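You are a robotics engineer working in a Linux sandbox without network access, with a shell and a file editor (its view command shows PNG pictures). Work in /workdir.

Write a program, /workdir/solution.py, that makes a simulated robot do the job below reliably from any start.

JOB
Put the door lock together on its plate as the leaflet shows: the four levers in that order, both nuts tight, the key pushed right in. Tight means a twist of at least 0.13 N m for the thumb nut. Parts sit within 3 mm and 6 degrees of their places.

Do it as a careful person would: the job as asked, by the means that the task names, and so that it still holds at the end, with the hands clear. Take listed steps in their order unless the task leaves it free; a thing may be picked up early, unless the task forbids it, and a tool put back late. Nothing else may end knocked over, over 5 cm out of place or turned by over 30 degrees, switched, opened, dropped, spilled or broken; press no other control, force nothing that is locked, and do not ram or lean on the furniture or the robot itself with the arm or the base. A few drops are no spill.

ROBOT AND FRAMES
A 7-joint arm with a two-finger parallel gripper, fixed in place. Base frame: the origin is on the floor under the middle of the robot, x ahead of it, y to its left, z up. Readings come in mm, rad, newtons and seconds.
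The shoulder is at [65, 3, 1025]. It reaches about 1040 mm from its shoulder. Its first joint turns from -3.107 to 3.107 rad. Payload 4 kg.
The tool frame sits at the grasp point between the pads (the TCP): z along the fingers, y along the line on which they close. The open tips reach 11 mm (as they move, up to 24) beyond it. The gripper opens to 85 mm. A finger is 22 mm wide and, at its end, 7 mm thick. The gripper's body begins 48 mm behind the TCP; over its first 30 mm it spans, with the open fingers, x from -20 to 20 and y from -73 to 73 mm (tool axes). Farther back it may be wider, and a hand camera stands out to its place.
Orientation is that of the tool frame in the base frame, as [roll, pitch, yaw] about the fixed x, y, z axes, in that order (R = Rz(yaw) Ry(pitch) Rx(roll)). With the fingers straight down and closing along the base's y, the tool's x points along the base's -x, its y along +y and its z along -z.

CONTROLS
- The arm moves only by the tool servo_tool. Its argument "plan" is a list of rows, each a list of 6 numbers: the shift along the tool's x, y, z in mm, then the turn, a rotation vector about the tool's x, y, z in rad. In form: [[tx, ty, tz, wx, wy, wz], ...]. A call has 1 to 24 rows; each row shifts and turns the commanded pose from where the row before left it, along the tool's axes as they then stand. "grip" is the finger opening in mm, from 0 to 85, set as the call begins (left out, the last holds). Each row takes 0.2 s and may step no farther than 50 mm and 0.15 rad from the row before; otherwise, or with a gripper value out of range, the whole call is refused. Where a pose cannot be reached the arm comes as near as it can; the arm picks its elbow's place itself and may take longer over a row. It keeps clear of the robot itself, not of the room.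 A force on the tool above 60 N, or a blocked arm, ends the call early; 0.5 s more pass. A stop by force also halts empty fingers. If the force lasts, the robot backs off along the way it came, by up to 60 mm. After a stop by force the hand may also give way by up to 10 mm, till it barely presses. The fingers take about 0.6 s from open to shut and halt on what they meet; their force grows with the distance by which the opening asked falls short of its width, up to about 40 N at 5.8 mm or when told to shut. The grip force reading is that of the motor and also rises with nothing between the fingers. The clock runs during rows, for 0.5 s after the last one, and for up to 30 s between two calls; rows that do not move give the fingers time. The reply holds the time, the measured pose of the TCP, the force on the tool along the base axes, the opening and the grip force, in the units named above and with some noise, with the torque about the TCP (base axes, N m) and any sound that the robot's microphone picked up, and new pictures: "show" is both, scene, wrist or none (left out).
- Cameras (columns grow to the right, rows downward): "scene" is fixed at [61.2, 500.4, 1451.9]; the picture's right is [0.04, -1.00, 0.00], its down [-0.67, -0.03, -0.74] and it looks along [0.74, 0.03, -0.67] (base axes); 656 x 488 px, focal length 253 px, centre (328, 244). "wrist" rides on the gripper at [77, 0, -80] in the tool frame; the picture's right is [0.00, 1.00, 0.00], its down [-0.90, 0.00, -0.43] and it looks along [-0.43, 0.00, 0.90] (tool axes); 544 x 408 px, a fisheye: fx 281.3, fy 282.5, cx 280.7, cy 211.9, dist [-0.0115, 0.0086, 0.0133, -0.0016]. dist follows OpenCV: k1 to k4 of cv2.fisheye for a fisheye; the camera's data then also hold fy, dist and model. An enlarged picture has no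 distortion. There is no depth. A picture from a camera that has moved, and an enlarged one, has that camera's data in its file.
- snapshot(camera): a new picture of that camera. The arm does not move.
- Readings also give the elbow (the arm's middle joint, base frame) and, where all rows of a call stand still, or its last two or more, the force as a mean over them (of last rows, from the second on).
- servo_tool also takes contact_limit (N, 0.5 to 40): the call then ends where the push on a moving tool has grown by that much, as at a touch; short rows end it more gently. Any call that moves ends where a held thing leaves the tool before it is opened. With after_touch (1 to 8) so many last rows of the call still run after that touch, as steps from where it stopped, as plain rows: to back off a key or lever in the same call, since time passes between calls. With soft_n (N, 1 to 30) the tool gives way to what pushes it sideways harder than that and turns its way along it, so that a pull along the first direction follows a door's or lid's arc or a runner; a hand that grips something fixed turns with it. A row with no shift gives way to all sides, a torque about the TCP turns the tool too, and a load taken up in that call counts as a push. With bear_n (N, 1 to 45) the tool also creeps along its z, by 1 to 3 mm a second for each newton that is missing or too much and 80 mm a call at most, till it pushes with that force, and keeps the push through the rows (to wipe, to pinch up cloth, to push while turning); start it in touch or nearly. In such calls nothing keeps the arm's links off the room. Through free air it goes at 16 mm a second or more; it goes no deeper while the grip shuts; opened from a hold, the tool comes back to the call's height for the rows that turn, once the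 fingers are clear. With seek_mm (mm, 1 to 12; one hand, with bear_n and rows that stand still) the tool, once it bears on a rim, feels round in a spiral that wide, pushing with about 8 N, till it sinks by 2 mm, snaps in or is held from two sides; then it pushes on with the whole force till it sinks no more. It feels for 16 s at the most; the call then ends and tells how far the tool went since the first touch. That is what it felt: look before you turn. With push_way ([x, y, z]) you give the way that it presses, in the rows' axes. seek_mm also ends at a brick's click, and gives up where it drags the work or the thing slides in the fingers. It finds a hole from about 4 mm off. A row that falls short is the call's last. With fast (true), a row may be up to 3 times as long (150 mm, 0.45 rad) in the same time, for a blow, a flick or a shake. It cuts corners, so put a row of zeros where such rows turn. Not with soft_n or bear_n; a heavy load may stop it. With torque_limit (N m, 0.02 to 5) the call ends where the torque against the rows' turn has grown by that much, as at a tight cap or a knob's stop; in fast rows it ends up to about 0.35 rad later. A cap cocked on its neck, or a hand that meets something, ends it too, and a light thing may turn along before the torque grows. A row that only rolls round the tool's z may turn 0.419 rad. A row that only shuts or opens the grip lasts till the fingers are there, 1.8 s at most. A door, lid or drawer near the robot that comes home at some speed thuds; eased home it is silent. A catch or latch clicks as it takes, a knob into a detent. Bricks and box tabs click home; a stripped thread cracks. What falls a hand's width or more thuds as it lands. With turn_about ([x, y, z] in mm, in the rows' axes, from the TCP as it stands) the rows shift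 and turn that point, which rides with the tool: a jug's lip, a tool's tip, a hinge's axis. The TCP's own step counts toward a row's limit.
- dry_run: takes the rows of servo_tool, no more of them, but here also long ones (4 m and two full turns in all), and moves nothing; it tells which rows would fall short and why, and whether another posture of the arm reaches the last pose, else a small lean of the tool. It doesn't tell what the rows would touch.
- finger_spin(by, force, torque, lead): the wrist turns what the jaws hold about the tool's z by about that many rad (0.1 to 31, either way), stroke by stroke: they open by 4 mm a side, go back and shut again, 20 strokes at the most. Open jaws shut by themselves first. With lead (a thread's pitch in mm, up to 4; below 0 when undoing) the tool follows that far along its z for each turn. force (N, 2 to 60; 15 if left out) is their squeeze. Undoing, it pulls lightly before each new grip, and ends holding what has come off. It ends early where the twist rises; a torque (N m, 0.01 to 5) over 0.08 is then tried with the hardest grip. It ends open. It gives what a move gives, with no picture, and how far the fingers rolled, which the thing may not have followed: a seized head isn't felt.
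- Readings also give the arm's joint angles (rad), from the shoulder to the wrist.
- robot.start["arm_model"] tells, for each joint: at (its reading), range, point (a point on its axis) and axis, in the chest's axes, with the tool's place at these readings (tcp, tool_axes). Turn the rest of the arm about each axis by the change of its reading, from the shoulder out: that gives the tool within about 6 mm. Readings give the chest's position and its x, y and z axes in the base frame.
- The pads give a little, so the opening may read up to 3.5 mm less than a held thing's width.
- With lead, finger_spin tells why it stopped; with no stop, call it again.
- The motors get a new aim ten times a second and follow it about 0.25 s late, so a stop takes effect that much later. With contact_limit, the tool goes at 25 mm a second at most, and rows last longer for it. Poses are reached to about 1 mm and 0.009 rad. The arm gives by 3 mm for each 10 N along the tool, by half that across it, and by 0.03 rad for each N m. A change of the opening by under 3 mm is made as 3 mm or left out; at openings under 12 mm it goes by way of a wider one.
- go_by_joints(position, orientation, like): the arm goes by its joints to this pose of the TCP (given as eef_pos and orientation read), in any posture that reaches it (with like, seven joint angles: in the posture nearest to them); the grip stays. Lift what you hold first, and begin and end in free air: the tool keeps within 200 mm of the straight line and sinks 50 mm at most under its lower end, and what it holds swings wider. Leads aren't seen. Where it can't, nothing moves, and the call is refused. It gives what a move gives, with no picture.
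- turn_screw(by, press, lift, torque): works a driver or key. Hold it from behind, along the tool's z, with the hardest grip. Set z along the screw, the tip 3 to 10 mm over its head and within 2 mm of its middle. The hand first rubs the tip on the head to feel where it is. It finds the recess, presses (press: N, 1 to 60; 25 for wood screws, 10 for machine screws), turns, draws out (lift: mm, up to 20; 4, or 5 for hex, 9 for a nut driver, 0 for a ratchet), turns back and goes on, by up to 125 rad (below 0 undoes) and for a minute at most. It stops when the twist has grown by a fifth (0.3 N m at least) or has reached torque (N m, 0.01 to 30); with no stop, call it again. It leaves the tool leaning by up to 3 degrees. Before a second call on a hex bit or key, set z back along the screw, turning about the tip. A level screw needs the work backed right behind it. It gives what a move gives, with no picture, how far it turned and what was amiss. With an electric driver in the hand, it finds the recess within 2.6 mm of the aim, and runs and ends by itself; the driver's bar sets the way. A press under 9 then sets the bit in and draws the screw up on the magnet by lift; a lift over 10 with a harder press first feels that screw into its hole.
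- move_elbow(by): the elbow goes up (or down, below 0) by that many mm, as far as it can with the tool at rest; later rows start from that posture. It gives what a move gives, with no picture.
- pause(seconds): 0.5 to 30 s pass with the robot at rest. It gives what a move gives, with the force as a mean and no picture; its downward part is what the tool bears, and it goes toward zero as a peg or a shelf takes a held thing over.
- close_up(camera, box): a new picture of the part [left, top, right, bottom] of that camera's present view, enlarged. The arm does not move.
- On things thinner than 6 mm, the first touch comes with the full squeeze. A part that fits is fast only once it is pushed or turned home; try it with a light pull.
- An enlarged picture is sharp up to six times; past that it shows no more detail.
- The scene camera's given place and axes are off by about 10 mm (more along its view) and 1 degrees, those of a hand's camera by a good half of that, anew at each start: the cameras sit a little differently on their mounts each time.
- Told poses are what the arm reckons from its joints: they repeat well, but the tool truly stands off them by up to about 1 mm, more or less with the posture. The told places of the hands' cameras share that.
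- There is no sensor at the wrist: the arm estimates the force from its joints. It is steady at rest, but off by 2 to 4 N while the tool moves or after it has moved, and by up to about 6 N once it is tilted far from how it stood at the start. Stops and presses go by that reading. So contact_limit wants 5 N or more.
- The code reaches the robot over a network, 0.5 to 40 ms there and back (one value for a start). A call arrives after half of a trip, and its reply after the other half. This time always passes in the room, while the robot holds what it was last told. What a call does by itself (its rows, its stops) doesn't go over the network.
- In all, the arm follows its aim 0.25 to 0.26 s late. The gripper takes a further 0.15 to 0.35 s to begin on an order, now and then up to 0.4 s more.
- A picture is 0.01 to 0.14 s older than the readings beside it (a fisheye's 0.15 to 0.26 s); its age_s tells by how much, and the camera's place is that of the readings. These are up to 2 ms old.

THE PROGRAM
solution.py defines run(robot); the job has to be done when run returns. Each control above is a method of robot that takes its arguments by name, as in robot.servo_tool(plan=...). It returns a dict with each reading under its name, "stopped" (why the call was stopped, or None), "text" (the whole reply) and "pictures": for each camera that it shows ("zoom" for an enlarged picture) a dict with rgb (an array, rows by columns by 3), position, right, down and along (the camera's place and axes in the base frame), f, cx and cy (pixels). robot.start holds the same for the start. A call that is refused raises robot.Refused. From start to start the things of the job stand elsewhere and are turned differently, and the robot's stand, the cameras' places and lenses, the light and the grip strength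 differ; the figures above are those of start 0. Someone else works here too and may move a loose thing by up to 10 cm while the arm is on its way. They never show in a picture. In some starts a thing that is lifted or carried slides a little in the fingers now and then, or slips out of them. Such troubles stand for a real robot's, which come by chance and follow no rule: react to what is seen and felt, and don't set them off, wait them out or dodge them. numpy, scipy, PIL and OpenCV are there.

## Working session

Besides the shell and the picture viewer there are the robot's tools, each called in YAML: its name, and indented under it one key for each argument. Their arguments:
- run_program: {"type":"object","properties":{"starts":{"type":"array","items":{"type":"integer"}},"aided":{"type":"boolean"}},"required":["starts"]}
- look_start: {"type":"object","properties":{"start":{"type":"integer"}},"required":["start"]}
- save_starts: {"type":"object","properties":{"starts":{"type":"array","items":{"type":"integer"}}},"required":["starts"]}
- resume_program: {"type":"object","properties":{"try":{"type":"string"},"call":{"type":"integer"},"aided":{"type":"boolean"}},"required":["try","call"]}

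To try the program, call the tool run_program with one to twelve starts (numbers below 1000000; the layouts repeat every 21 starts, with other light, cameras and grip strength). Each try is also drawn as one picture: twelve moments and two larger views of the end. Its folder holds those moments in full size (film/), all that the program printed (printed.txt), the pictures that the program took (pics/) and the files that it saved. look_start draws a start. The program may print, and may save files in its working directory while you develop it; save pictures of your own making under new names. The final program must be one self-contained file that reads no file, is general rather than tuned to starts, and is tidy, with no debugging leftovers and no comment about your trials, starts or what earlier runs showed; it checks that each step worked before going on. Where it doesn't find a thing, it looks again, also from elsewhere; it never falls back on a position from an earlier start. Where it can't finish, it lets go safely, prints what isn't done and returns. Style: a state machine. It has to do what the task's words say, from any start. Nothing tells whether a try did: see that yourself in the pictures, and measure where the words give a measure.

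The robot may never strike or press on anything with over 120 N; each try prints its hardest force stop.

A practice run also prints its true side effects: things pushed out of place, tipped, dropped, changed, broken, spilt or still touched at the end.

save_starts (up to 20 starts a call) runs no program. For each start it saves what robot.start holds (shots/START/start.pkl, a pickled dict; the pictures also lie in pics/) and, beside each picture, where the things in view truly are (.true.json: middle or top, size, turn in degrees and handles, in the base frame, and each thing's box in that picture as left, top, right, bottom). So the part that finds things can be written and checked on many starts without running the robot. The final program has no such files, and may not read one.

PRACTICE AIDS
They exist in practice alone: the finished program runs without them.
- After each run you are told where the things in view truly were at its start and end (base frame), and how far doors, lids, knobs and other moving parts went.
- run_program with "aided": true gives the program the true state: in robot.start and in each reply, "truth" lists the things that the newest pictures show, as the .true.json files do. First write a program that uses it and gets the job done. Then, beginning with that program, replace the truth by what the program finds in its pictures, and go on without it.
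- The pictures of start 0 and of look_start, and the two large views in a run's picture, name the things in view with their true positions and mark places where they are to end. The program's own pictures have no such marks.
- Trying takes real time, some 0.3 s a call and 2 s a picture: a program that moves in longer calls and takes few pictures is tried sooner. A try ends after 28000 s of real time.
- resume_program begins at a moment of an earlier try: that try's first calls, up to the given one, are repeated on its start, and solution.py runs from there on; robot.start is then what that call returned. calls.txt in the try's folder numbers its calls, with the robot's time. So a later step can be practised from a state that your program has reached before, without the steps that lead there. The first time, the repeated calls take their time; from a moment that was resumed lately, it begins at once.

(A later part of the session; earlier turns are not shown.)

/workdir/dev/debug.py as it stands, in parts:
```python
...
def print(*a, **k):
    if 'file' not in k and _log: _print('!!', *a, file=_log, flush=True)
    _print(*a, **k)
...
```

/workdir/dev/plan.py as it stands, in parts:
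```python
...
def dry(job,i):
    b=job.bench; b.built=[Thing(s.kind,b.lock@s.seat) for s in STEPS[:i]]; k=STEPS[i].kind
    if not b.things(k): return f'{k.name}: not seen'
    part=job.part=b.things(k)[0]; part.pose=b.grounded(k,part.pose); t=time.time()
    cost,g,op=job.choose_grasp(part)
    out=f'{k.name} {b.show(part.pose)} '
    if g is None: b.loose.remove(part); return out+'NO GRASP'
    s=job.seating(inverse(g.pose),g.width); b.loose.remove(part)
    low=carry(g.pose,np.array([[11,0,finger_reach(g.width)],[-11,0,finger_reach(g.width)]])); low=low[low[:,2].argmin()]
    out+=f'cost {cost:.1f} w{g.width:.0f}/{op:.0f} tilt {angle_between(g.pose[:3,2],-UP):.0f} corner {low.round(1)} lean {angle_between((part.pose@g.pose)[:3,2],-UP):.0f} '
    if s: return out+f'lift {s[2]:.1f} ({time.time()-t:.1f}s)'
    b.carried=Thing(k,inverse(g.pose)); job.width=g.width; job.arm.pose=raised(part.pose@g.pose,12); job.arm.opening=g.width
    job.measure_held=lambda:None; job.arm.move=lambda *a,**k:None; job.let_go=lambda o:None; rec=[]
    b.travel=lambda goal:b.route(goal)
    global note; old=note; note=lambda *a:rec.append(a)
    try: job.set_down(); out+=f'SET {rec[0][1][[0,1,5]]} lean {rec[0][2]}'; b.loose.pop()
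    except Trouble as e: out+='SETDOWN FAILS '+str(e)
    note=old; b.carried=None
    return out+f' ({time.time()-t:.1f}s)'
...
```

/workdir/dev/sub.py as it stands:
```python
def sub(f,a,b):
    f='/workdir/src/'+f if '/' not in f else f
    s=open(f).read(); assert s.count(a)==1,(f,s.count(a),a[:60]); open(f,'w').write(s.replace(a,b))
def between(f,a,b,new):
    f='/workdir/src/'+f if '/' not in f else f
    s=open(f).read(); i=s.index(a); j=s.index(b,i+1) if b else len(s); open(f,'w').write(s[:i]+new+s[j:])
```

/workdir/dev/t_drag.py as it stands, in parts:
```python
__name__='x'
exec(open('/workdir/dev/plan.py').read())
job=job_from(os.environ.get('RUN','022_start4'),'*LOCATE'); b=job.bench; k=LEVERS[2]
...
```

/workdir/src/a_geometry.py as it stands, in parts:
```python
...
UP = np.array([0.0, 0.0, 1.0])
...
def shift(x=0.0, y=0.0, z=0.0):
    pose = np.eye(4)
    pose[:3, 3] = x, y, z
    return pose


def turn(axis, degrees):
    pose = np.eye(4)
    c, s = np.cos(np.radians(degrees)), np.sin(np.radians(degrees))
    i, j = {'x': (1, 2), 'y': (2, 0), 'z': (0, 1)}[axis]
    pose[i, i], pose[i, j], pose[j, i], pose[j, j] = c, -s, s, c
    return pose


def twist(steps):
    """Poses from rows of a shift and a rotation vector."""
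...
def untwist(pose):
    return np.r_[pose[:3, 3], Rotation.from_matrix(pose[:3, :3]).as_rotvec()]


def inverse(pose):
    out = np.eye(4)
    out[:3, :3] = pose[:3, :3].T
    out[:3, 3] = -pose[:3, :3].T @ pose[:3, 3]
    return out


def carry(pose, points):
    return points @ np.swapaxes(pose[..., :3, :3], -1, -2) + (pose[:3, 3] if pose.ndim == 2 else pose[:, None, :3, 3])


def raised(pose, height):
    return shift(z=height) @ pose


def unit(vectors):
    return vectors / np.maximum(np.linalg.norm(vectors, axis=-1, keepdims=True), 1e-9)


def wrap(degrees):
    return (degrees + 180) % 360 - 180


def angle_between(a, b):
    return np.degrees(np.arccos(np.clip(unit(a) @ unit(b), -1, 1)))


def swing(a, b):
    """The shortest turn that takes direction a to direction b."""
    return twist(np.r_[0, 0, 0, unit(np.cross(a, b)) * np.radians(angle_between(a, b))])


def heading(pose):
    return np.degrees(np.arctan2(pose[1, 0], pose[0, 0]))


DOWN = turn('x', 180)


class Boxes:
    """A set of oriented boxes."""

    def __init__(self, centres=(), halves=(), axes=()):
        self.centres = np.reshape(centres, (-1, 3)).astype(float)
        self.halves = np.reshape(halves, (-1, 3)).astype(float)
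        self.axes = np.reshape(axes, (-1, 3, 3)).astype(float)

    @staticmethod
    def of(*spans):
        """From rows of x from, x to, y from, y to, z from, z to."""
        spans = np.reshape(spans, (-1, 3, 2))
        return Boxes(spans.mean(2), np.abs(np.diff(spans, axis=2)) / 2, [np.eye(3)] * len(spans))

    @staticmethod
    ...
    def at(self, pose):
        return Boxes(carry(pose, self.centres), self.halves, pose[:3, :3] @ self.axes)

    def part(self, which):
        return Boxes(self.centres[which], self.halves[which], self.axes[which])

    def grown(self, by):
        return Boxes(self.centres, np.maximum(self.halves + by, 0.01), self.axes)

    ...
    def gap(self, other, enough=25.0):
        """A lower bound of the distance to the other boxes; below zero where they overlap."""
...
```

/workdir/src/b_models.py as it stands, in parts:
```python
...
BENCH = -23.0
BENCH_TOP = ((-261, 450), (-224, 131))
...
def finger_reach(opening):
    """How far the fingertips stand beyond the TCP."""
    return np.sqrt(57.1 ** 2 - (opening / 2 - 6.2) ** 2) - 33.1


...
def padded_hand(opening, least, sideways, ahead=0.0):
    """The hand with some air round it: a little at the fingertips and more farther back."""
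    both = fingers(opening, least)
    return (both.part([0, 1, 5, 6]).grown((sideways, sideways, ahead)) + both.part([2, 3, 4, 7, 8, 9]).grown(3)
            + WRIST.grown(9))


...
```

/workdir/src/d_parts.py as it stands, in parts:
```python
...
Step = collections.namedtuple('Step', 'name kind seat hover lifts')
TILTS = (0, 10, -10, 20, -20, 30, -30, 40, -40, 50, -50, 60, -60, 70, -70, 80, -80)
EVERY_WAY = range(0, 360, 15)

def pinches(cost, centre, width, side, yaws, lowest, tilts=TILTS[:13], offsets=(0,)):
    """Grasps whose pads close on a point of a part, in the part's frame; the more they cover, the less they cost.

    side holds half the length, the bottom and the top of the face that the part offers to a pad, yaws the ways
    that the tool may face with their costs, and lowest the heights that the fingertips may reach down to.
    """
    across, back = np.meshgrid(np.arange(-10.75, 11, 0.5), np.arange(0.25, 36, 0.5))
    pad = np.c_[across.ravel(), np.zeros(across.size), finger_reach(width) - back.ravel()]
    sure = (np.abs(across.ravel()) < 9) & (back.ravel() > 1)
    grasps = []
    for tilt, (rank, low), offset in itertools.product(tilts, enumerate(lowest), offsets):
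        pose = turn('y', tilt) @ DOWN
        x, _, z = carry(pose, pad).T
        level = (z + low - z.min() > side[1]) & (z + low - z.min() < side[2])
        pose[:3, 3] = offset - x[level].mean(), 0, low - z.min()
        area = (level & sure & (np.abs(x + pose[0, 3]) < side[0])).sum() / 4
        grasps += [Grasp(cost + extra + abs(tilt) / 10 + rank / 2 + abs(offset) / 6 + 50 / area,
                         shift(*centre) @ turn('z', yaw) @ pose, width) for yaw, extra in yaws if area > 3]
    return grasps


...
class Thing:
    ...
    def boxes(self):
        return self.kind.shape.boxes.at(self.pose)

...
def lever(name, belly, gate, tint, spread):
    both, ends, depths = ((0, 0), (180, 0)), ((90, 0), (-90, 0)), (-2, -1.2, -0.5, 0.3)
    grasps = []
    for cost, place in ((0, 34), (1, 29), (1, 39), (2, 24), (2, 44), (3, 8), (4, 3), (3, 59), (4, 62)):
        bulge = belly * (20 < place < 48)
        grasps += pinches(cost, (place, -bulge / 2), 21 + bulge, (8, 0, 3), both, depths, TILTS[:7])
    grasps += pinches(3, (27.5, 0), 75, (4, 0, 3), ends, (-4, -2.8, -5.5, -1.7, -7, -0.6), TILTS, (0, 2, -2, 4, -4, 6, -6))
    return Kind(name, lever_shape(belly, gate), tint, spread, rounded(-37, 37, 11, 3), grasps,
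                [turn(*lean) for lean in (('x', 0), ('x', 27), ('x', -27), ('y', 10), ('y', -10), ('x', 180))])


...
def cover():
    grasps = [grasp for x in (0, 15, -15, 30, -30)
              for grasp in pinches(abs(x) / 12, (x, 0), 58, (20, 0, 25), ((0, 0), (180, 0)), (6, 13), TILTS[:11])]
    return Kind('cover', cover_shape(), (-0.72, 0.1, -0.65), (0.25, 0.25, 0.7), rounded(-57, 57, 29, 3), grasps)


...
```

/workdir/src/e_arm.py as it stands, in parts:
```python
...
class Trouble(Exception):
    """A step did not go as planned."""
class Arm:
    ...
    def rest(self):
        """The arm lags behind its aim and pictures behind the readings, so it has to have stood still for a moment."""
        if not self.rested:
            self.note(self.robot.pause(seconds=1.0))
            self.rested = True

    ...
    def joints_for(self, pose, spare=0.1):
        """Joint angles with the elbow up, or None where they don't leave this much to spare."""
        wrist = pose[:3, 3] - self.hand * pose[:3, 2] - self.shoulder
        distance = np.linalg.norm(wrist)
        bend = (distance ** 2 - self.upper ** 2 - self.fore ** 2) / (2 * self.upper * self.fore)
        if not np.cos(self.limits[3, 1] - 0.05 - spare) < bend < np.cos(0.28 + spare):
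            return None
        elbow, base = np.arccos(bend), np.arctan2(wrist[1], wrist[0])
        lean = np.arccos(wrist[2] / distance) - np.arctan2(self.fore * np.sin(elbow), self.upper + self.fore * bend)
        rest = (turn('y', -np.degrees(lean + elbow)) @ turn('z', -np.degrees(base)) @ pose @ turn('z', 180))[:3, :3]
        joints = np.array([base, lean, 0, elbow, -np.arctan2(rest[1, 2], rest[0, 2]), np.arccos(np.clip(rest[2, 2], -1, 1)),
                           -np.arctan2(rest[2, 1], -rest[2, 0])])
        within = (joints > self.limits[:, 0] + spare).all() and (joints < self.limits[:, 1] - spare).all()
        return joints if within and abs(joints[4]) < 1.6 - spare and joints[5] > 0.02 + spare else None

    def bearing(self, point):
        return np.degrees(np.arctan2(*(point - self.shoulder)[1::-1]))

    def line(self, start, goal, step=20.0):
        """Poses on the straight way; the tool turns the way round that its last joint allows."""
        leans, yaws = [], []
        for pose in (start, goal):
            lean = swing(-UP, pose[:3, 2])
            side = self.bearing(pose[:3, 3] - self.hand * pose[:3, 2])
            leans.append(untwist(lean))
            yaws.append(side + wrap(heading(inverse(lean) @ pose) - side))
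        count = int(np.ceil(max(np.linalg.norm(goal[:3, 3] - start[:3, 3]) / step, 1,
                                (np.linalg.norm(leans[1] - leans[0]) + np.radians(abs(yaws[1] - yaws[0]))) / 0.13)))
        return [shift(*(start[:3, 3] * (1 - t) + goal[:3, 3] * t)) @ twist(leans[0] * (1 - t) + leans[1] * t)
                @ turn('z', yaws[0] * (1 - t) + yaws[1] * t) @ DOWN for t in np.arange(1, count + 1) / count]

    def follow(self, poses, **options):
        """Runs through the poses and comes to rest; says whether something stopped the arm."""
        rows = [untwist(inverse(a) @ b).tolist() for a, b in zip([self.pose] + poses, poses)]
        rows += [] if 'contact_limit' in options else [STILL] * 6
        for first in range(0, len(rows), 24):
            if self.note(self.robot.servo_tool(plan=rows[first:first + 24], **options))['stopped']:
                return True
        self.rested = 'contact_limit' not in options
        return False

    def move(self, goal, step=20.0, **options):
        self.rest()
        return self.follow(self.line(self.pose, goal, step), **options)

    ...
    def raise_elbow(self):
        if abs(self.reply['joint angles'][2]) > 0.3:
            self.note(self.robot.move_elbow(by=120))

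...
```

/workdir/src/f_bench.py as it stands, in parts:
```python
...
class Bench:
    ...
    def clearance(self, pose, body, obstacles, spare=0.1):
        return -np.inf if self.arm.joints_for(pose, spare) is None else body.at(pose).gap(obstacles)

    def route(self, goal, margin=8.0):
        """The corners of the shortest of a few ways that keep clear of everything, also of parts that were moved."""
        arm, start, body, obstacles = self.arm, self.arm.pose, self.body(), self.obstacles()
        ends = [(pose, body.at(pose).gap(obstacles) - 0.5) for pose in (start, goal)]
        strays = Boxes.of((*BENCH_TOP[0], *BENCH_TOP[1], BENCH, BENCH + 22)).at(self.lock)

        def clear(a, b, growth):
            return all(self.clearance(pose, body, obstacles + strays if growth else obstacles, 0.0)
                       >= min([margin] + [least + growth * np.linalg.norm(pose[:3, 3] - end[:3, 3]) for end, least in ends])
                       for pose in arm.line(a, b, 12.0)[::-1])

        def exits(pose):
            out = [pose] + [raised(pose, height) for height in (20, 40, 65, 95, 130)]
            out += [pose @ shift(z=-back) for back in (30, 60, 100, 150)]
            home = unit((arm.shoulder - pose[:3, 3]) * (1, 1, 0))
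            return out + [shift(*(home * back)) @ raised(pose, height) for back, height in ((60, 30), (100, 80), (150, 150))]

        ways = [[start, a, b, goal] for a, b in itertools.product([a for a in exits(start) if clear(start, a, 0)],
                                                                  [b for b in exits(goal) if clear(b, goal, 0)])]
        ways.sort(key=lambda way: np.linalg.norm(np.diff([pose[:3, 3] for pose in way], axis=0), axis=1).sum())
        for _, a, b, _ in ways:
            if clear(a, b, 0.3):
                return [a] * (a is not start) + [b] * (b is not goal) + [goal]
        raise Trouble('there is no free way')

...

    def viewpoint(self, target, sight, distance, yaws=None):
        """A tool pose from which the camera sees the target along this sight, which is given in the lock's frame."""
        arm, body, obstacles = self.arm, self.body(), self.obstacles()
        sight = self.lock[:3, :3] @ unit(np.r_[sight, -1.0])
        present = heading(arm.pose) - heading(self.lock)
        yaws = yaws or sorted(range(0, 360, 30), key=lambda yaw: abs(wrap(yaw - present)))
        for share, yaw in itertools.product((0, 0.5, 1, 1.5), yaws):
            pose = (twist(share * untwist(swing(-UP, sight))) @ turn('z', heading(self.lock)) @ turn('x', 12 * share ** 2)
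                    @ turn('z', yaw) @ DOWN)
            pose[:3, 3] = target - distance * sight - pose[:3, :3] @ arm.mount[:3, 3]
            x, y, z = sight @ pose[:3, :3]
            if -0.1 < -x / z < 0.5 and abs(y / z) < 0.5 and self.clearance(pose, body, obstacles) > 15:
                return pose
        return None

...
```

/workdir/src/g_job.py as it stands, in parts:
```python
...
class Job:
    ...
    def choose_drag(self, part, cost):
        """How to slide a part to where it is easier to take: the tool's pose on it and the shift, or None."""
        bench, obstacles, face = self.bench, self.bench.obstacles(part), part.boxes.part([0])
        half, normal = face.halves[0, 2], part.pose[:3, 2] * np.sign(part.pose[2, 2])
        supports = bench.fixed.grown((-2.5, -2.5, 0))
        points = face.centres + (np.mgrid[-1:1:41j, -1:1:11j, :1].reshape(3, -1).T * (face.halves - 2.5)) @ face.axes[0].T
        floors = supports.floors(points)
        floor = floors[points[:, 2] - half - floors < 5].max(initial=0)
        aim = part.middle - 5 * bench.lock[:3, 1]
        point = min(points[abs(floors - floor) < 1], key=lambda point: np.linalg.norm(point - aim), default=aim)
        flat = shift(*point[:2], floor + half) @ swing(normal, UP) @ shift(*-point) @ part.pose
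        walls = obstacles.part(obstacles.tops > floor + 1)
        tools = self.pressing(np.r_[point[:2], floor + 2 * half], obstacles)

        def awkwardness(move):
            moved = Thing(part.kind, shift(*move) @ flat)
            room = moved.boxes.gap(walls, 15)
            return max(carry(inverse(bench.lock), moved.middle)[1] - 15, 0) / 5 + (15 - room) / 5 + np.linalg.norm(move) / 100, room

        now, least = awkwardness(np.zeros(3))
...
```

```bash
cd /workdir && python3 - <<'E'
exec(open('dev/sub.py').read())
sub('e_arm.py','''        within = (joints > self.limits[:, 0] + spare).all() and (joints < self.limits[:, 1] - spare).all()
''','''        within = (np.abs(joints) < self.limits[:, 1] - spare)[:6].all()
''')
between('e_arm.py','    def line(self','    def follow(','''    def turn_to(self, goal):
        """By how many degrees the tool has to swivel to get to this pose, the way round that its last joint allows."""
        joints = self.reply['joint angles']
        sides = [self.bearing(pose[:3, 3] - self.hand * pose[:3, 2]) for pose in (self.pose, goal)]
        wound = sides[0] - np.degrees(joints[6] + joints[4] * np.cos(joints[5]))
        return sides[1] + wrap(swivel(goal) - sides[1]) - wound - wrap(swivel(self.pose) - wound)

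''')
sub('e_arm.py','self.follow(self.line(self.pose, goal, step), **options)','self.follow(line(self.pose, goal, step), **options)')
sub('a_geometry.py','''DOWN = turn('x', 180)
''','''DOWN = turn('x', 180)


def swivel(tool):
    """The heading that a tool would have if it were set upright."""
    return heading(swing(tool[:3, 2], -UP) @ tool)


def line(start, goal, step, way_round=0.0):
    """Tool poses on the straight way; of the turns that lead to the goal it makes the one nearest to way_round."""
    leans = [untwist(swing(-UP, pose[:3, 2])) for pose in (start, goal)]
    angle = way_round + wrap(swivel(goal) - swivel(start) - way_round)
    count = int(np.ceil(max(np.linalg.norm(goal[:3, 3] - start[:3, 3]) / step, 1,
                            (np.linalg.norm(leans[1] - leans[0]) + np.radians(abs(angle))) / 0.13)))
    return [shift(*(start[:3, 3] * (1 - t) + goal[:3, 3] * t)) @ twist(leans[0] * (1 - t) + leans[1] * t)
            @ turn('z', swivel(start) + angle * t) @ DOWN for t in np.arange(1, count + 1) / count]
''')
between('f_bench.py','    def route(self','    def viewpoint(','''    def route(self, goal, step, margin=8.0):
        """The poses along the shortest of a few ways that keep clear of everything, also of parts that were moved."""
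        arm, start, body, obstacles = self.arm, self.arm.pose, self.body(), self.obstacles()
        ends = [(pose, body.at(pose).gap(obstacles) - 0.5) for pose in (start, goal)]
        strays = Boxes.of((*BENCH_TOP[0], *BENCH_TOP[1], BENCH, BENCH + 22)).at(self.lock)
        way_round = arm.turn_to(goal)

        def clear(poses, obstacles, growth):
            return all(self.clearance(pose, body, obstacles, 0.0)
                       >= min([margin] + [least + growth * np.linalg.norm(pose[:3, 3] - end[:3, 3]) for end, least in ends])
                       for pose in poses[::-1])

        def exits(end):
            home = unit((arm.shoulder - end[:3, 3]) * (1, 1, 0))
            poses = [end] + [raised(end, height) for height in (20, 40, 65, 95, 130)]
            poses += [end @ shift(z=-back) for back in (30, 60, 100, 150)]
            poses += [shift(*(home * back)) @ raised(end, height) for back, height in ((60, 30), (100, 80), (150, 150))]
            return [pose for pose in poses if clear(line(end, pose, 12), obstacles, 0)]

        ways = [[start, a, b, goal] for a, b in itertools.product(exits(start), exits(goal))]
        ways.sort(key=lambda way: np.linalg.norm(np.diff([pose[:3, 3] for pose in way], axis=0), axis=1).sum())
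        for _, a, b, _ in ways:
            if clear(line(a, b, 12, way_round), obstacles + strays, 0.3):
                return line(start, a, step) * (a is not start) + line(a, b, step, way_round) + line(b, goal, step) * (b is not goal)
        raise Trouble('there is no free way')

    def travel(self, goal):
        self.arm.raise_elbow()
        self.arm.rest()
        if self.arm.follow(self.route(goal, 18 if self.carried else 30)):
            raise Trouble('the arm was stopped on its way')
        if np.linalg.norm(self.arm.pose[:3, 3] - goal[:3, 3]) > 6:
            raise Trouble('the arm fell short')

''')
sub('g_job.py','''        supports = bench.fixed.grown((-2.5, -2.5, 0))
''','''        supports = bench.fixed.grown((-2.5, -2.5, 0))
        limits = np.array(BENCH_TOP) + (30, 0)
''')
sub('g_job.py','''            room = moved.boxes.gap(walls, 15)
            return max(carry(inverse(bench.lock), moved.middle)[1] - 15, 0) / 5 + (15 - room) / 5 + np.linalg.norm(move) / 100, room
''','''            place, room = carry(inverse(bench.lock), moved.middle)[:2], moved.boxes.gap(walls, 15)
            outside = (place - np.clip(place, *limits.T)).any()
            return (max(place[1] - 15, 0) + 15 - room) / 5 + np.linalg.norm(move) / 100 + 50 * outside, room
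''')
sub('d_parts.py','sure = (np.abs(across.ravel()) < 9) & (back.ravel() > 1)','sure = (np.abs(across.ravel()) < 10) & (back.ravel() > 0.5)')
sub('d_parts.py','(-4, -2.8, -5.5, -1.7, -7, -0.6), TILTS, (0, 2, -2, 4, -4, 6, -6))','(-4, -2.8, -1.7, -0.6, -0.1), TILTS[:11], (0, 2, -2, 4, -4))')
sub('d_parts.py','TILTS = (0, 10, -10, 20, -20, 30, -30, 40, -40, 50, -50, 60, -60, 70, -70, 80, -80)','TILTS = (0, 10, -10, 20, -20, 30, -30, 40, -40, 50, -50)')
sub('d_parts.py','tilts=TILTS[:13]','tilts=TILTS')
s=open('src/d_parts.py').read().replace('TILTS[:11]','TILTS'); open('src/d_parts.py','w').write(s)
s=open('dev/plan.py').read().replace('b.route(goal)','b.route(goal,18)'); open('dev/plan.py','w').write(s)
E
grep -n "\.line(" src/*.py; for r in 022_start4 016_start13 022_start5 022_start6 022_start1; do echo == $r; RUN=$r python3 dev/t_drag.py s13 flat; done
```

```text
== 022_start4
s13 [-170.7   95.4  -18.2  -26.6   -0.9    5.8]
   cost inf drag at [-143.4   97.7  -14.2] lean 25 move [-2. 12.  0.] 0.2s
   cost inf drag at [-144.5   99.7  -20.7] lean 25 move [45. -0.  0.] 1.0s
   cost inf drag at [-99.5  99.7 -20.7] lean 25 move [ -8. -44.   0.] 7.8s
   grasp inf None 0.9s
flat [-201.2  112.2  -23.     0.     0.     9.6]
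   cost inf drag at [-173.8  110.4  -20.7] lean 30 move [ 79. -14.   0.] 1.7s
   cost inf drag at [-95.   96.5 -20.7] lean 25 move [-15. -42.   0.] 8.3s
   grasp inf None 0.9s
== 016_start13
s13 [-170.7   95.4  -18.2  -26.6   -0.9    5.8]
   cost inf drag at [-143.4   97.7  -14.2] lean 25 move [-2. 12.  0.] 0.2s
   cost inf drag at [-144.5   99.7  -20.7] lean 25 move [45. -0.  0.] 3.1s
   cost inf drag at [-99.5  99.7 -20.7] lean 25 move [ -8. -44.   0.] 11.6s
   grasp inf None 1.0s
flat [-201.2  112.2  -23.     0.     0.     9.6]
   cost inf drag at [-173.8  110.4  -20.7] lean 30 move [ 74. -13.   0.] 6.3s
   cost inf drag at [-99.9  97.3 -20.7] lean 25 move [ -7. -39.   0.] 12.1s
   grasp inf None 1.0s
== 022_start5
s13 [-170.7   95.4  -18.2  -26.6   -0.9    5.8]
   cost inf drag at [-143.4   97.7  -14.2] lean 25 move [-2. 12.  0.] 0.2s
   grasp inf None 1.5s
flat [-201.2  112.2  -23.     0.     0.     9.6]
   cost inf drag at [-173.8  110.4  -20.7] lean 30 move [-54. -10.   0.] 1.9s
   grasp inf None 0.4s
== 022_start6
s13 [-170.7   95.4  -18.2  -26.6   -0.9    5.8]
   cost inf drag at [-143.4   97.7  -14.2] lean 25 move [-2. 12.  0.] 0.2s
   cost inf drag at [-144.5   99.7  -20.7] lean 25 move [45.  0.  0.] 2.3s
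   cost inf drag at [-99.5  99.7 -20.7] lean 25 move [ 52. -30.   0.] 10.8s
   grasp 16.4 (75, 80.0, array([ 27.5,   2.6,  17.1, 180. ,  20. , -90. ])) 4.7s
flat [-201.2  112.2  -23.     0.     0.     9.6]
   cost inf drag at [-173.8  110.4  -20.7] lean 30 move [103. -18.   0.] 3.0s
   cost inf drag at [-70.4  92.1 -20.7] lean 25 move [ 19. -23.   0.] 15.6s
   grasp 16.4 (75, 80.0, array([ 27.5,   2.6,  17.1, 180. ,  20. , -90. ])) 5.1s
== 022_start1
s13 [-170.7   95.4  -18.2  -26.6   -0.9    5.8]
   cost inf drag at [-143.4   97.7  -14.2] lean 25 move [-2. 12.  0.] 0.1s
   cost inf drag at [-144.5   99.7  -20.7] lean 25 move [45. -0.  0.] 0.7s
   cost inf drag at [-99.5  99.7 -20.7] lean 25 move [ -8. -44.   0.] 2.8s
   grasp inf None 0.4s
flat [-201.2  112.2  -23.     0.     0.     9.6]
   cost inf drag at [-173.8  110.4  -20.7] lean 30 move [103. -18.   0.] 1.2s
   cost inf drag at [-70.4  92.1 -20.7] lean 25 move [-34. -29.   0.] 3.8s
   grasp inf None 0.5s
```

```bash
cd /workdir && cat > dev/t_x.py <<'E'
import sys; sys.argv=sys.argv[:1]+['s4']
exec(open('/workdir/dev/t_drag.py').read())
b.loose=others; ob=b.obstacles()
hand=padded_hand(80,75,.8)
for c in ((-170.7,102,0,0,5.8),(-170.7,102,0,0,0),(-134,58,0,0,5.8)):
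  pose=rest(*c); print(c)
  for g in k.grasps:
    if g.width<70 or g.pose[1,0]>0 or g.pose[1,2]<0: continue
    low=carry(g.pose,np.array([[11,0,finger_reach(g.width)],[-11,0,finger_reach(g.width)]])); low=low[low[:,2].argmin()]
    if abs(low[2]+.1)>.01 or low[1]>0: continue
    gaps=[min(hand.part([i]).at(pose@g.pose@shift(z=-h)).gap(ob) for h in (0,25,55)) for i in range(len(hand.centres))]
    print('  tilt %.0f'%angle_between(g.pose[:3,2],-UP),low.round(1),'cost %.1f'%g.cost,job.arm.joints_for(pose@g.pose) is not None,job.arm.joints_for(pose@g.pose@shift(z=-55)) is not None,np.round(gaps,1)[:16].tolist())
E
python3 dev/t_x.py | cut -c1-200
```

```text
s4 [-220.3   93.9  -17.6  -28.8   -4.3   -7.7]
   cost inf drag at [-204.5   86.8  -12. ] lean 20 move [ -0. -75.   0.] 0.2s
   grasp 2.9 (25, 37, array([ 39. ,  -2. ,  21.4, 180. ,   0. ,   0. ])) 0.0s
(-170.7, 102, 0, 0, 5.8)
(-170.7, 102, 0, 0, 0)
(-134, 58, 0, 0, 5.8)
```

```bash
cd /workdir && sed -i 's/g.pose\[1,0\]>0 or g.pose\[1,2\]<0/g.pose[1,0]>0 or g.pose[1,2]<-.01/; s/if abs(low\[2\]+.1)>.01 or low\[1\]>0: continue/if abs(low[2]+.1)>.01: continue/' dev/t_x.py && python3 dev/t_x.py | cut -c1-200 | head -70
```

```text
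s4 [-220.3   93.9  -17.6  -28.8   -4.3   -7.7]
   cost inf drag at [-204.5   86.8  -12. ] lean 20 move [ -0. -75.   0.] 0.2s
   grasp 2.9 (25, 37, array([ 39. ,  -2. ,  21.4, 180. ,   0. ,   0. ])) 0.0s
(-170.7, 102, 0, 0, 5.8)
(-170.7, 102, 0, 0, 0)
(-134, 58, 0, 0, 5.8)
```

```bash
cd /workdir && python3 - <<'E'
exec(open('dev/sub.py').read())
between('d_parts.py',"        x, _, z = carry(pose, pad).T","        area = ",'''        x, _, z = carry(pose, pad).T
        rise = low + 0.3 - z.min()
        level = (z + rise > side[1]) & (z + rise < side[2])
        pose[:3, 3] = offset - x[level].mean(), 0, rise
''')
E
sed -i 's/abs(low\[2\]+.1)>.01/abs(low[2]+.1)>.1/' dev/t_x.py;  python3 dev/t_x.py | cut -c1-200 | head -70
```

```text
s4 [-220.3   93.9  -17.6  -28.8   -4.3   -7.7]
   cost inf drag at [-204.5   86.8  -12. ] lean 20 move [ -0. -75.   0.] 0.2s
   grasp 2.7 (25, 37, array([ 39. ,  -2. ,  21.7, 180. ,   0. ,   0. ])) 0.0s
(-170.7, 102, 0, 0, 5.8)
  tilt 0 [ 27.5 -11.   -0.1] cost 7.5 False False [-1.6, 5.1, -3.3, -1.0, -5.7, -7.5, -10.0, -16.6, -13.6, -17.6, -18.1, -51.2, 25.0, 25.0, 18.8, -30.8]
  tilt 0 [ 27.5 -13.   -0.1] cost 7.8 True False [-1.6, 5.1, -1.4, 1.0, -3.7, -5.5, -8.0, -14.7, -13.6, -15.7, -16.1, -49.2, 25.0, 25.0, 20.6, -28.9]
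  tilt 0 [27.5 -9.  -0.1] cost 7.8 False False [0.2, 5.1, -3.7, -3.0, -7.7, -9.5, -12.0, -18.6, -13.6, -19.6, -20.1, -53.2, 25.0, 25.0, 17.0, -32.6]
  tilt 0 [ 27.5 -15.   -0.1] cost 8.2 True False [-1.6, 5.1, 0.6, 3.0, -1.7, -3.5, -6.0, -12.7, -13.5, -13.7, -14.1, -47.2, 25.0, 25.0, 22.4, -27.1]
  tilt 0 [27.5 -7.  -0.1] cost 8.2 False False [0.6, 5.1, -3.7, -5.0, -9.7, -11.4, -13.9, -19.1, -15.2, -21.6, -22.1, -55.1, 25.0, 25.0, 15.2, -34.4]
  tilt 10 [27.5 -5.7 -0.1] cost 10.0 True True [0.5, 5.1, 0.5, 7.9, 4.4, 2.6, 0.2, -5.7, -7.2, -7.4, -7.9, -37.8, 25.0, 25.0, 25.0, -14.2]
  tilt 10 [27.5 -3.7 -0.1] cost 10.2 True True [0.5, 6.4, 0.5, 7.3, 2.4, 0.7, -1.8, -7.7, -9.2, -9.4, -9.8, -39.7, 25.0, 25.0, 25.0, -16.0]
  tilt 10 [27.5 -7.7 -0.1] cost 11.5 True True [0.5, 5.1, 0.5, 7.9, 6.4, 4.6, 2.1, -3.7, -5.2, -5.4, -5.9, -35.8, 25.0, 25.0, 25.0, -12.4]
  tilt 10 [27.5 -1.7 -0.1] cost 11.7 True True [0.5, 7.9, 0.5, 5.3, 0.5, -1.3, -3.7, -9.7, -11.1, -11.3, -11.8, -41.7, 25.0, 25.0, 25.0, -17.8]
  tilt 20 [27.5 -2.5 -0.1] cost 13.1 True True [0.3, 5.9, 0.3, 7.9, 15.7, 14.0, 11.7, 5.2, 4.6, 4.4, 3.7, -20.1, 25.0, 25.0, 25.0, 4.0]
  tilt 20 [27.5 -4.5 -0.1] cost 13.8 True True [0.3, 5.1, 0.3, 7.9, 17.6, 15.9, 13.5, 7.1, 6.5, 6.3, 5.6, -18.3, 25.0, 25.0, 25.0, 5.8]
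  tilt 10 [27.5 -9.7 -0.1] cost 13.8 True True [-0.7, 5.1, 0.5, 7.9, 8.3, 6.6, 4.1, -1.8, -3.3, -3.5, -4.0, -33.9, 25.0, 25.0, 25.0, -10.5]
  tilt 20 [27.5 -0.5 -0.1] cost 14.5 True True [0.3, 7.8, 0.3, 7.9, 13.8, 12.1, 9.8, 3.2, 2.8, 2.6, 1.9, -21.9, 25.0, 25.0, 25.0, 2.2]
  tilt 30 [27.5 -1.2 -0.1] cost 16.7 True True [0.2, 5.2, 0.2, 7.7, 17.3, 25.0, 23.8, 12.0, 17.3, 17.1, 16.1, -0.6, 17.6, 25.0, 25.0, 19.2]
  tilt 30 [27.5 -3.2 -0.1] cost 17.0 True True [0.2, 5.1, 0.2, 7.7, 17.3, 25.0, 25.0, 14.0, 19.0, 18.9, 17.8, 1.2, 17.7, 25.0, 25.0, 20.2]
  tilt 30 [27.5  0.8 -0.1] cost 17.9 True True [0.2, 6.9, 0.2, 7.7, 17.3, 24.2, 22.1, 10.0, 15.6, 15.4, 14.4, -2.5, 17.5, 25.0, 25.0, 18.2]
  tilt 20 [27.5  1.5 -0.1] cost 18.8 True True [0.3, 7.9, 0.3, 6.2, 12.0, 10.3, 7.9, 1.2, 0.9, 0.7, -0.0, -23.8, 25.0, 25.0, 25.0, 0.4]
  tilt 40 [27.5 -0.4 -0.2] cost 20.1 False False [0.0, 5.1, 0.0, 7.3, 12.0, 25.0, 25.0, 19.6, 20.1, 25.0, 17.4, 15.3, -0.8, 24.5, 25.0, 25.0]
  tilt 40 [27.5 -2.4 -0.2] cost 20.4 False False [0.0, 5.1, 0.0, 7.3, 12.0, 25.0, 25.0, 19.1, 18.6, 25.0, 17.2, 16.5, -0.8, 25.0, 25.0, 25.0]
  tilt 20 [27.5 -6.5 -0.1] cost 21.0 True True [0.3, 5.1, 0.3, 7.9, 19.5, 17.7, 15.4, 9.1, 8.4, 8.2, 7.5, -16.5, 25.0, 25.0, 25.0, 7.7]
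  tilt 40 [27.5  1.6 -0.2] cost 21.1 False False [0.0, 5.4, 0.0, 7.3, 12.0, 25.0, 25.0, 17.6, 21.6, 25.0, 17.6, 14.0, -1.0, 24.5, 25.0, 25.0]
  tilt 50 [27.5  0.4 -0.2] cost 21.8 False False [-0.1, 5.1, -0.1, 6.7, 6.2, 19.1, 25.0, 11.2, 10.7, 17.5, 15.2, 25.0, -17.4, 13.0, 25.0, 22.1]
  tilt 50 [27.5 -1.6 -0.2] cost 22.1 False False [-0.1, 5.1, -0.1, 6.7, 6.2, 19.1, 25.0, 9.9, 9.4, 17.5, 15.2, 25.0, -18.7, 13.0, 25.0, 21.9]
  tilt 50 [27.5  2.4 -0.2] cost 22.1 False False [-0.1, 5.1, -0.1, 6.7, 6.2, 19.1, 25.0, 12.5, 12.0, 17.5, 15.2, 25.0, -16.4, 13.0, 25.0, 22.3]
(-170.7, 102, 0, 0, 0)
  tilt 0 [ 27.5 -11.   -0.1] cost 7.5 True False [0.2, 4.0, 0.6, 7.2, -6.5, -7.0, -7.0, -6.5, -7.0, -7.0, -12.0, -46.0, 25.0, 25.0, 25.0, -26.1]
  tilt 0 [ 27.5 -13.   -0.1] cost 7.8 True False [-1.6, 4.0, 0.6, 7.6, -4.5, -5.0, -5.0, -4.5, -5.0, -5.0, -10.0, -44.0, 25.0, 25.0, 25.0, -24.3]
  tilt 0 [27.5 -9.  -0.1] cost 7.8 True False [0.6, 5.2, 0.6, 5.2, -8.5, -9.0, -9.0, -8.5, -9.0, -9.0, -14.0, -48.0, 25.0, 25.0, 25.0, -28.0]
  tilt 0 [ 27.5 -15.   -0.1] cost 8.2 True True [-1.6, 4.0, 0.6, 7.6, -2.5, -3.0, -3.0, -2.5, -3.0, -3.0, -8.0, -42.0, 25.0, 25.0, 25.0, -22.5]
  tilt 0 [27.5 -7.  -0.1] cost 8.2 False False [0.2, 3.2, 0.2, 3.2, -10.5, -11.0, -11.0, -10.5, -11.0, -11.0, -16.0, -50.0, 25.0, 25.0, 23.8, -29.8]
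  tilt 10 [27.5 -5.7 -0.1] cost 10.0 True True [0.5, 7.0, 0.5, 7.9, 3.6, 3.1, 3.1, 3.6, 3.1, 3.1, -1.9, -32.6, 25.0, 25.0, 25.0, -9.5]
  tilt 10 [27.5 -3.7 -0.1] cost 10.2 True True [0.5, 7.9, 0.5, 7.9, 1.7, 1.2, 1.2, 1.7, 1.2, 1.2, -3.8, -34.6, 25.0, 25.0, 25.0, -11.3]
  tilt 10 [27.5 -7.7 -0.1] cost 11.5 True True [0.5, 5.1, 0.5, 7.9, 5.6, 5.1, 5.1, 5.6, 5.1, 5.1, 0.1, -30.6, 25.0, 25.0, 25.0, -7.7]
  tilt 10 [27.5 -1.7 -0.1] cost 11.7 True True [0.5, 7.9, 0.5, 7.9, -0.3, -0.8, -0.8, -0.3, -0.8, -0.8, -5.8, -36.6, 25.0, 25.0, 25.0, -13.1]
  tilt 20 [27.5 -2.5 -0.1] cost 13.1 True True [0.3, 7.9, 0.3, 7.9, 15.0, 14.5, 14.5, 15.0, 14.5, 14.5, 9.5, -15.3, 25.0, 25.0, 25.0, 8.8]
  tilt 20 [27.5 -4.5 -0.1] cost 13.8 True True [0.3, 6.5, 0.3, 7.9, 16.9, 16.4, 16.4, 16.9, 16.4, 16.4, 11.4, -13.4, 25.0, 25.0, 25.0, 10.6]
  tilt 10 [27.5 -9.7 -0.1] cost 13.8 True True [0.5, 4.0, 0.5, 7.9, 7.6, 7.1, 7.1, 7.6, 7.1, 7.1, 2.1, -28.7, 25.0, 25.0, 25.0, -5.8]
  tilt 20 [27.5 -0.5 -0.1] cost 14.5 True True [0.3, 7.9, 0.3, 7.9, 13.2, 12.7, 12.7, 13.2, 12.7, 12.7, 7.7, -17.1, 25.0, 25.0, 25.0, 7.0]
  tilt 30 [27.5 -1.2 -0.1] cost 16.7 True True [0.2, 7.4, 0.2, 7.7, 17.3, 25.0, 25.0, 21.7, 22.5, 25.0, 21.5, 4.3, 16.1, 25.0, 25.0, 21.9]
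  tilt 30 [27.5 -3.2 -0.1] cost 17.0 True True [0.2, 5.7, 0.2, 7.7, 17.3, 25.0, 25.0, 20.0, 22.5, 25.0, 23.2, 6.1, 15.5, 25.0, 25.0, 22.9]
  tilt 30 [27.5  0.8 -0.1] cost 17.9 True True [0.2, 7.7, 0.2, 7.7, 17.3, 24.8, 24.8, 20.2, 22.9, 24.8, 19.8, 2.5, 17.7, 25.0, 25.0, 20.9]
  tilt 20 [27.5  1.5 -0.1] cost 18.8 True True [0.3, 7.9, 0.3, 7.9, 11.3, 10.8, 10.8, 11.3, 10.8, 10.8, 5.8, -18.9, 25.0, 25.0, 25.0, 5.1]
  tilt 40 [27.5 -0.4 -0.2] cost 20.1 False False [0.0, 5.9, 0.0, 7.3, 12.0, 25.0, 25.0, 14.4, 15.1, 25.0, 21.2, 18.8, -1.6, 25.0, 25.0, 25.0]
  tilt 40 [27.5 -2.4 -0.2] cost 20.4 False False [0.0, 4.3, 0.0, 7.3, 12.0, 25.0, 25.0, 12.9, 15.1, 25.0, 21.2, 20.1, -1.9, 25.0, 25.0, 25.0]
  tilt 20 [27.5 -6.5 -0.1] cost 21.0 True True [0.3, 4.6, 0.3, 7.9, 18.8, 18.3, 18.3, 18.8, 18.3, 18.3, 13.3, -11.6, 25.0, 25.0, 25.0, 12.4]
  tilt 40 [27.5  1.6 -0.2] cost 21.1 False False [0.0, 7.3, 0.0, 7.3, 12.0, 25.0, 25.0, 15.9, 15.4, 25.0, 21.2, 17.5, -1.6, 25.0, 25.0, 25.0]
  tilt 50 [27.5  0.4 -0.2] cost 21.8 False False [-0.1, 4.0, -0.1, 6.7, 6.2, 19.1, 25.0, 6.0, 6.6, 15.0, 15.2, 25.0, -18.9, 17.3, 25.0, 25.0]
  tilt 50 [27.5 -1.6 -0.2] cost 22.1 False False [-0.1, 4.0, -0.1, 6.7, 6.2, 19.1, 25.0, 4.7, 6.6, 15.0, 15.2, 25.0, -20.2, 17.8, 25.0, 25.0]
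  tilt 50 [27.5  2.4 -0.2] cost 22.1 False False [-0.1, 5.2, -0.1, 6.7, 6.2, 19.1, 25.0, 7.3, 6.8, 15.5, 15.2, 25.0, -17.7, 15.8, 25.0, 25.0]
(-134, 58, 0, 0, 5.8)
  tilt 0 [ 27.5 -11.   -0.1] cost 7.5 True True [-4.4, -1.1, 0.6, 6.2, 25.0, 25.0, 25.0, 12.9, 23.7, 25.0, 25.0, -11.2, 25.0, 25.0, 25.0, 6.9]
  tilt 0 [ 27.5 -13.   -0.1] cost 7.8 True True [-4.2, -1.1, 0.3, 4.2, 25.0, 25.0, 25.0, 12.9, 23.7, 25.0, 25.0, -9.2, 25.0, 25.0, 25.0, 8.9]
  tilt 0 [27.5 -9.  -0.1] cost 7.8 True True [-4.6, -1.1, 0.6, 7.6, 25.0, 25.0, 25.0, 12.9, 23.7, 24.4, 23.9, -13.2, 25.0, 25.0, 25.0, 5.0]
  tilt 0 [ 27.5 -15.   -0.1] cost 8.2 True True [-4.0, -1.1, -1.7, 2.2, 25.0, 25.0, 25.0, 12.9, 23.7, 25.0, 25.0, -7.2, 25.0, 25.0, 25.0, 10.9]
  tilt 0 [27.5 -7.  -0.1] cost 8.2 True True [-4.8, -1.1, 0.6, 7.6, 25.0, 25.0, 25.0, 12.9, 22.6, 22.4, 21.9, -15.1, 25.0, 25.0, 25.0, 3.0]
  tilt 10 [27.5 -5.7 -0.1] cost 10.0 True True [-4.9, -0.8, 0.5, 7.8, 25.0, 25.0, 25.0, 10.4, 20.7, 25.0, 25.0, 0.7, 25.0, 25.0, 25.0, 21.3]
  tilt 10 [27.5 -3.7 -0.1] cost 10.2 True True [-5.1, -0.8, 0.5, 7.9, 25.0, 25.0, 25.0, 10.8, 22.4, 25.0, 25.0, -1.3, 25.0, 25.0, 25.0, 19.3]
  tilt 10 [27.5 -7.7 -0.1] cost 11.5 True True [-4.7, -0.8, 0.5, 5.9, 25.0, 25.0, 25.0, 10.4, 20.7, 25.0, 25.0, 2.7, 25.0, 25.0, 25.0, 23.3]
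  tilt 10 [27.5 -1.7 -0.1] cost 11.7 True True [-5.3, -0.8, 0.5, 7.9, 25.0, 25.0, 25.0, 12.8, 24.4, 25.0, 25.0, -3.3, 25.0, 25.0, 25.0, 17.3]
  tilt 20 [27.5 -2.5 -0.1] cost 13.1 True True [-5.0, -0.8, 0.3, 6.9, 21.8, 25.0, 25.0, 6.8, 16.1, 21.3, 24.3, 16.5, 25.0, 25.0, 25.0, 25.0]
  tilt 20 [27.5 -4.5 -0.1] cost 13.8 True True [-4.8, -0.8, 0.3, 5.0, 21.8, 25.0, 25.0, 6.8, 16.1, 21.3, 24.3, 18.5, 25.0, 25.0, 25.0, 25.0]
  tilt 10 [27.5 -9.7 -0.1] cost 13.8 True True [-4.5, -0.8, -0.0, 3.9, 25.0, 25.0, 25.0, 10.4, 20.7, 25.0, 25.0, 4.7, 25.0, 25.0, 25.0, 25.0]
  tilt 20 [27.5 -0.5 -0.1] cost 14.5 True True [-5.2, -0.8, 0.3, 7.9, 21.8, 25.0, 25.0, 8.7, 18.0, 21.5, 24.3, 14.5, 25.0, 25.0, 25.0, 25.0]
  tilt 30 [27.5 -1.2 -0.1] cost 16.7 False True [-4.4, -1.0, -0.0, 3.8, 17.3, 25.0, 25.0, 2.3, 10.0, 13.9, 17.4, 25.0, 17.3, 25.0, 25.0, 25.0]
  tilt 30 [27.5 -3.2 -0.1] cost 17.0 False True [-4.2, -1.0, -1.7, 2.1, 17.3, 25.0, 25.0, 2.3, 8.4, 13.9, 17.4, 25.0, 18.3, 25.0, 25.0, 25.0]
  tilt 30 [27.5  0.8 -0.1] cost 17.9 False True [-4.6, -1.0, 0.2, 5.5, 17.3, 25.0, 25.0, 3.9, 10.6, 13.9, 17.4, 25.0, 16.3, 25.0, 25.0, 25.0]
```

```bash
cd /workdir && python3 - <<'E'
exec(open('dev/sub.py').read())
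sub('d_parts.py','(-4, -2.8, -1.7, -0.6, -0.1), TILTS, (0, 2, -2, 4, -4))','(-4, -2.8, -1.7, -0.6, -0.1), range(-40, 41, 5), (0, 2, -2, 4, -4))')
E
for r in 022_start4 016_start13 022_start5 022_start6 022_start1; do echo == $r; RUN=$r python3 dev/t_drag.py s13 flat; done
```

```text
== 022_start4
s13 [-170.7   95.4  -18.2  -26.6   -0.9    5.8]
   cost inf drag at [-143.4   97.7  -14.2] lean 25 move [-2. 12.  0.] 0.2s
   cost inf drag at [-144.5   99.7  -20.7] lean 25 move [45. -0.  0.] 1.6s
   cost inf drag at [-99.5  99.7 -20.7] lean 25 move [ -8. -44.   0.] 9.2s
   grasp inf None 1.1s
flat [-201.2  112.2  -23.     0.     0.     9.6]
   cost inf drag at [-173.8  110.4  -20.7] lean 30 move [ 79. -14.   0.] 2.7s
   cost 29.0 drag at [-95.   96.5 -20.7] lean 25 move [-15. -42.   0.] 10.1s
   grasp inf None 1.1s
== 016_start13
s13 [-170.7   95.4  -18.2  -26.6   -0.9    5.8]
   cost inf drag at [-143.4   97.7  -14.2] lean 25 move [-2. 12.  0.] 0.2s
   cost inf drag at [-144.5   99.7  -20.7] lean 25 move [45. -0.  0.] 3.8s
   cost inf drag at [-99.5  99.7 -20.7] lean 25 move [ -8. -44.   0.] 14.4s
   grasp inf None 1.1s
flat [-201.2  112.2  -23.     0.     0.     9.6]
   cost inf drag at [-173.8  110.4  -20.7] lean 30 move [ 74. -13.   0.] 7.2s
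   cost inf drag at [-99.9  97.3 -20.7] lean 25 move [ -7. -39.   0.] 14.2s
   grasp inf None 1.2s
== 022_start5
s13 [-170.7   95.4  -18.2  -26.6   -0.9    5.8]
   cost inf drag at [-143.4   97.7  -14.2] lean 25 move [-2. 12.  0.] 0.2s
   grasp inf None 2.0s
flat [-201.2  112.2  -23.     0.     0.     9.6]
   cost inf drag at [-173.8  110.4  -20.7] lean 30 move [-54. -10.   0.] 2.9s
   grasp inf None 0.5s
== 022_start6
s13 [-170.7   95.4  -18.2  -26.6   -0.9    5.8]
   cost inf drag at [-143.4   97.7  -14.2] lean 25 move [-2. 12.  0.] 0.2s
   cost 30.7 drag at [-144.5   99.7  -20.7] lean 25 move [45.  0.  0.] 2.9s
   cost inf drag at [-99.5  99.7 -20.7] lean 25 move [ 52. -30.   0.] 13.3s
   grasp 17.6 (75, 80.0, array([ 27.5,   2.8,  17.4, 180. ,  20. , -90. ])) 5.7s
flat [-201.2  112.2  -23.     0.     0.     9.6]
   cost inf drag at [-173.8  110.4  -20.7] lean 30 move [103. -18.   0.] 4.4s
   cost inf drag at [-70.4  92.1 -20.7] lean 25 move [ 19. -23.   0.] 20.2s
   grasp 17.6 (75, 80.0, array([ 27.5,   2.8,  17.4, 180. ,  20. , -90. ])) 6.7s
== 022_start1
s13 [-170.7   95.4  -18.2  -26.6   -0.9    5.8]
   cost inf drag at [-143.4   97.7  -14.2] lean 25 move [-2. 12.  0.] 0.1s
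   cost 30.7 drag at [-144.5   99.7  -20.7] lean 25 move [45. -0.  0.] 1.4s
   cost inf drag at [-99.5  99.7 -20.7] lean 25 move [ -8. -44.   0.] 5.4s
   grasp inf None 0.5s
flat [-201.2  112.2  -23.     0.     0.     9.6]
   cost inf drag at [-173.8  110.4  -20.7] lean 30 move [103. -18.   0.] 2.2s
   cost inf drag at [-70.4  92.1 -20.7] lean 25 move [-34. -29.   0.] 7.6s
   grasp inf None 0.7s
```

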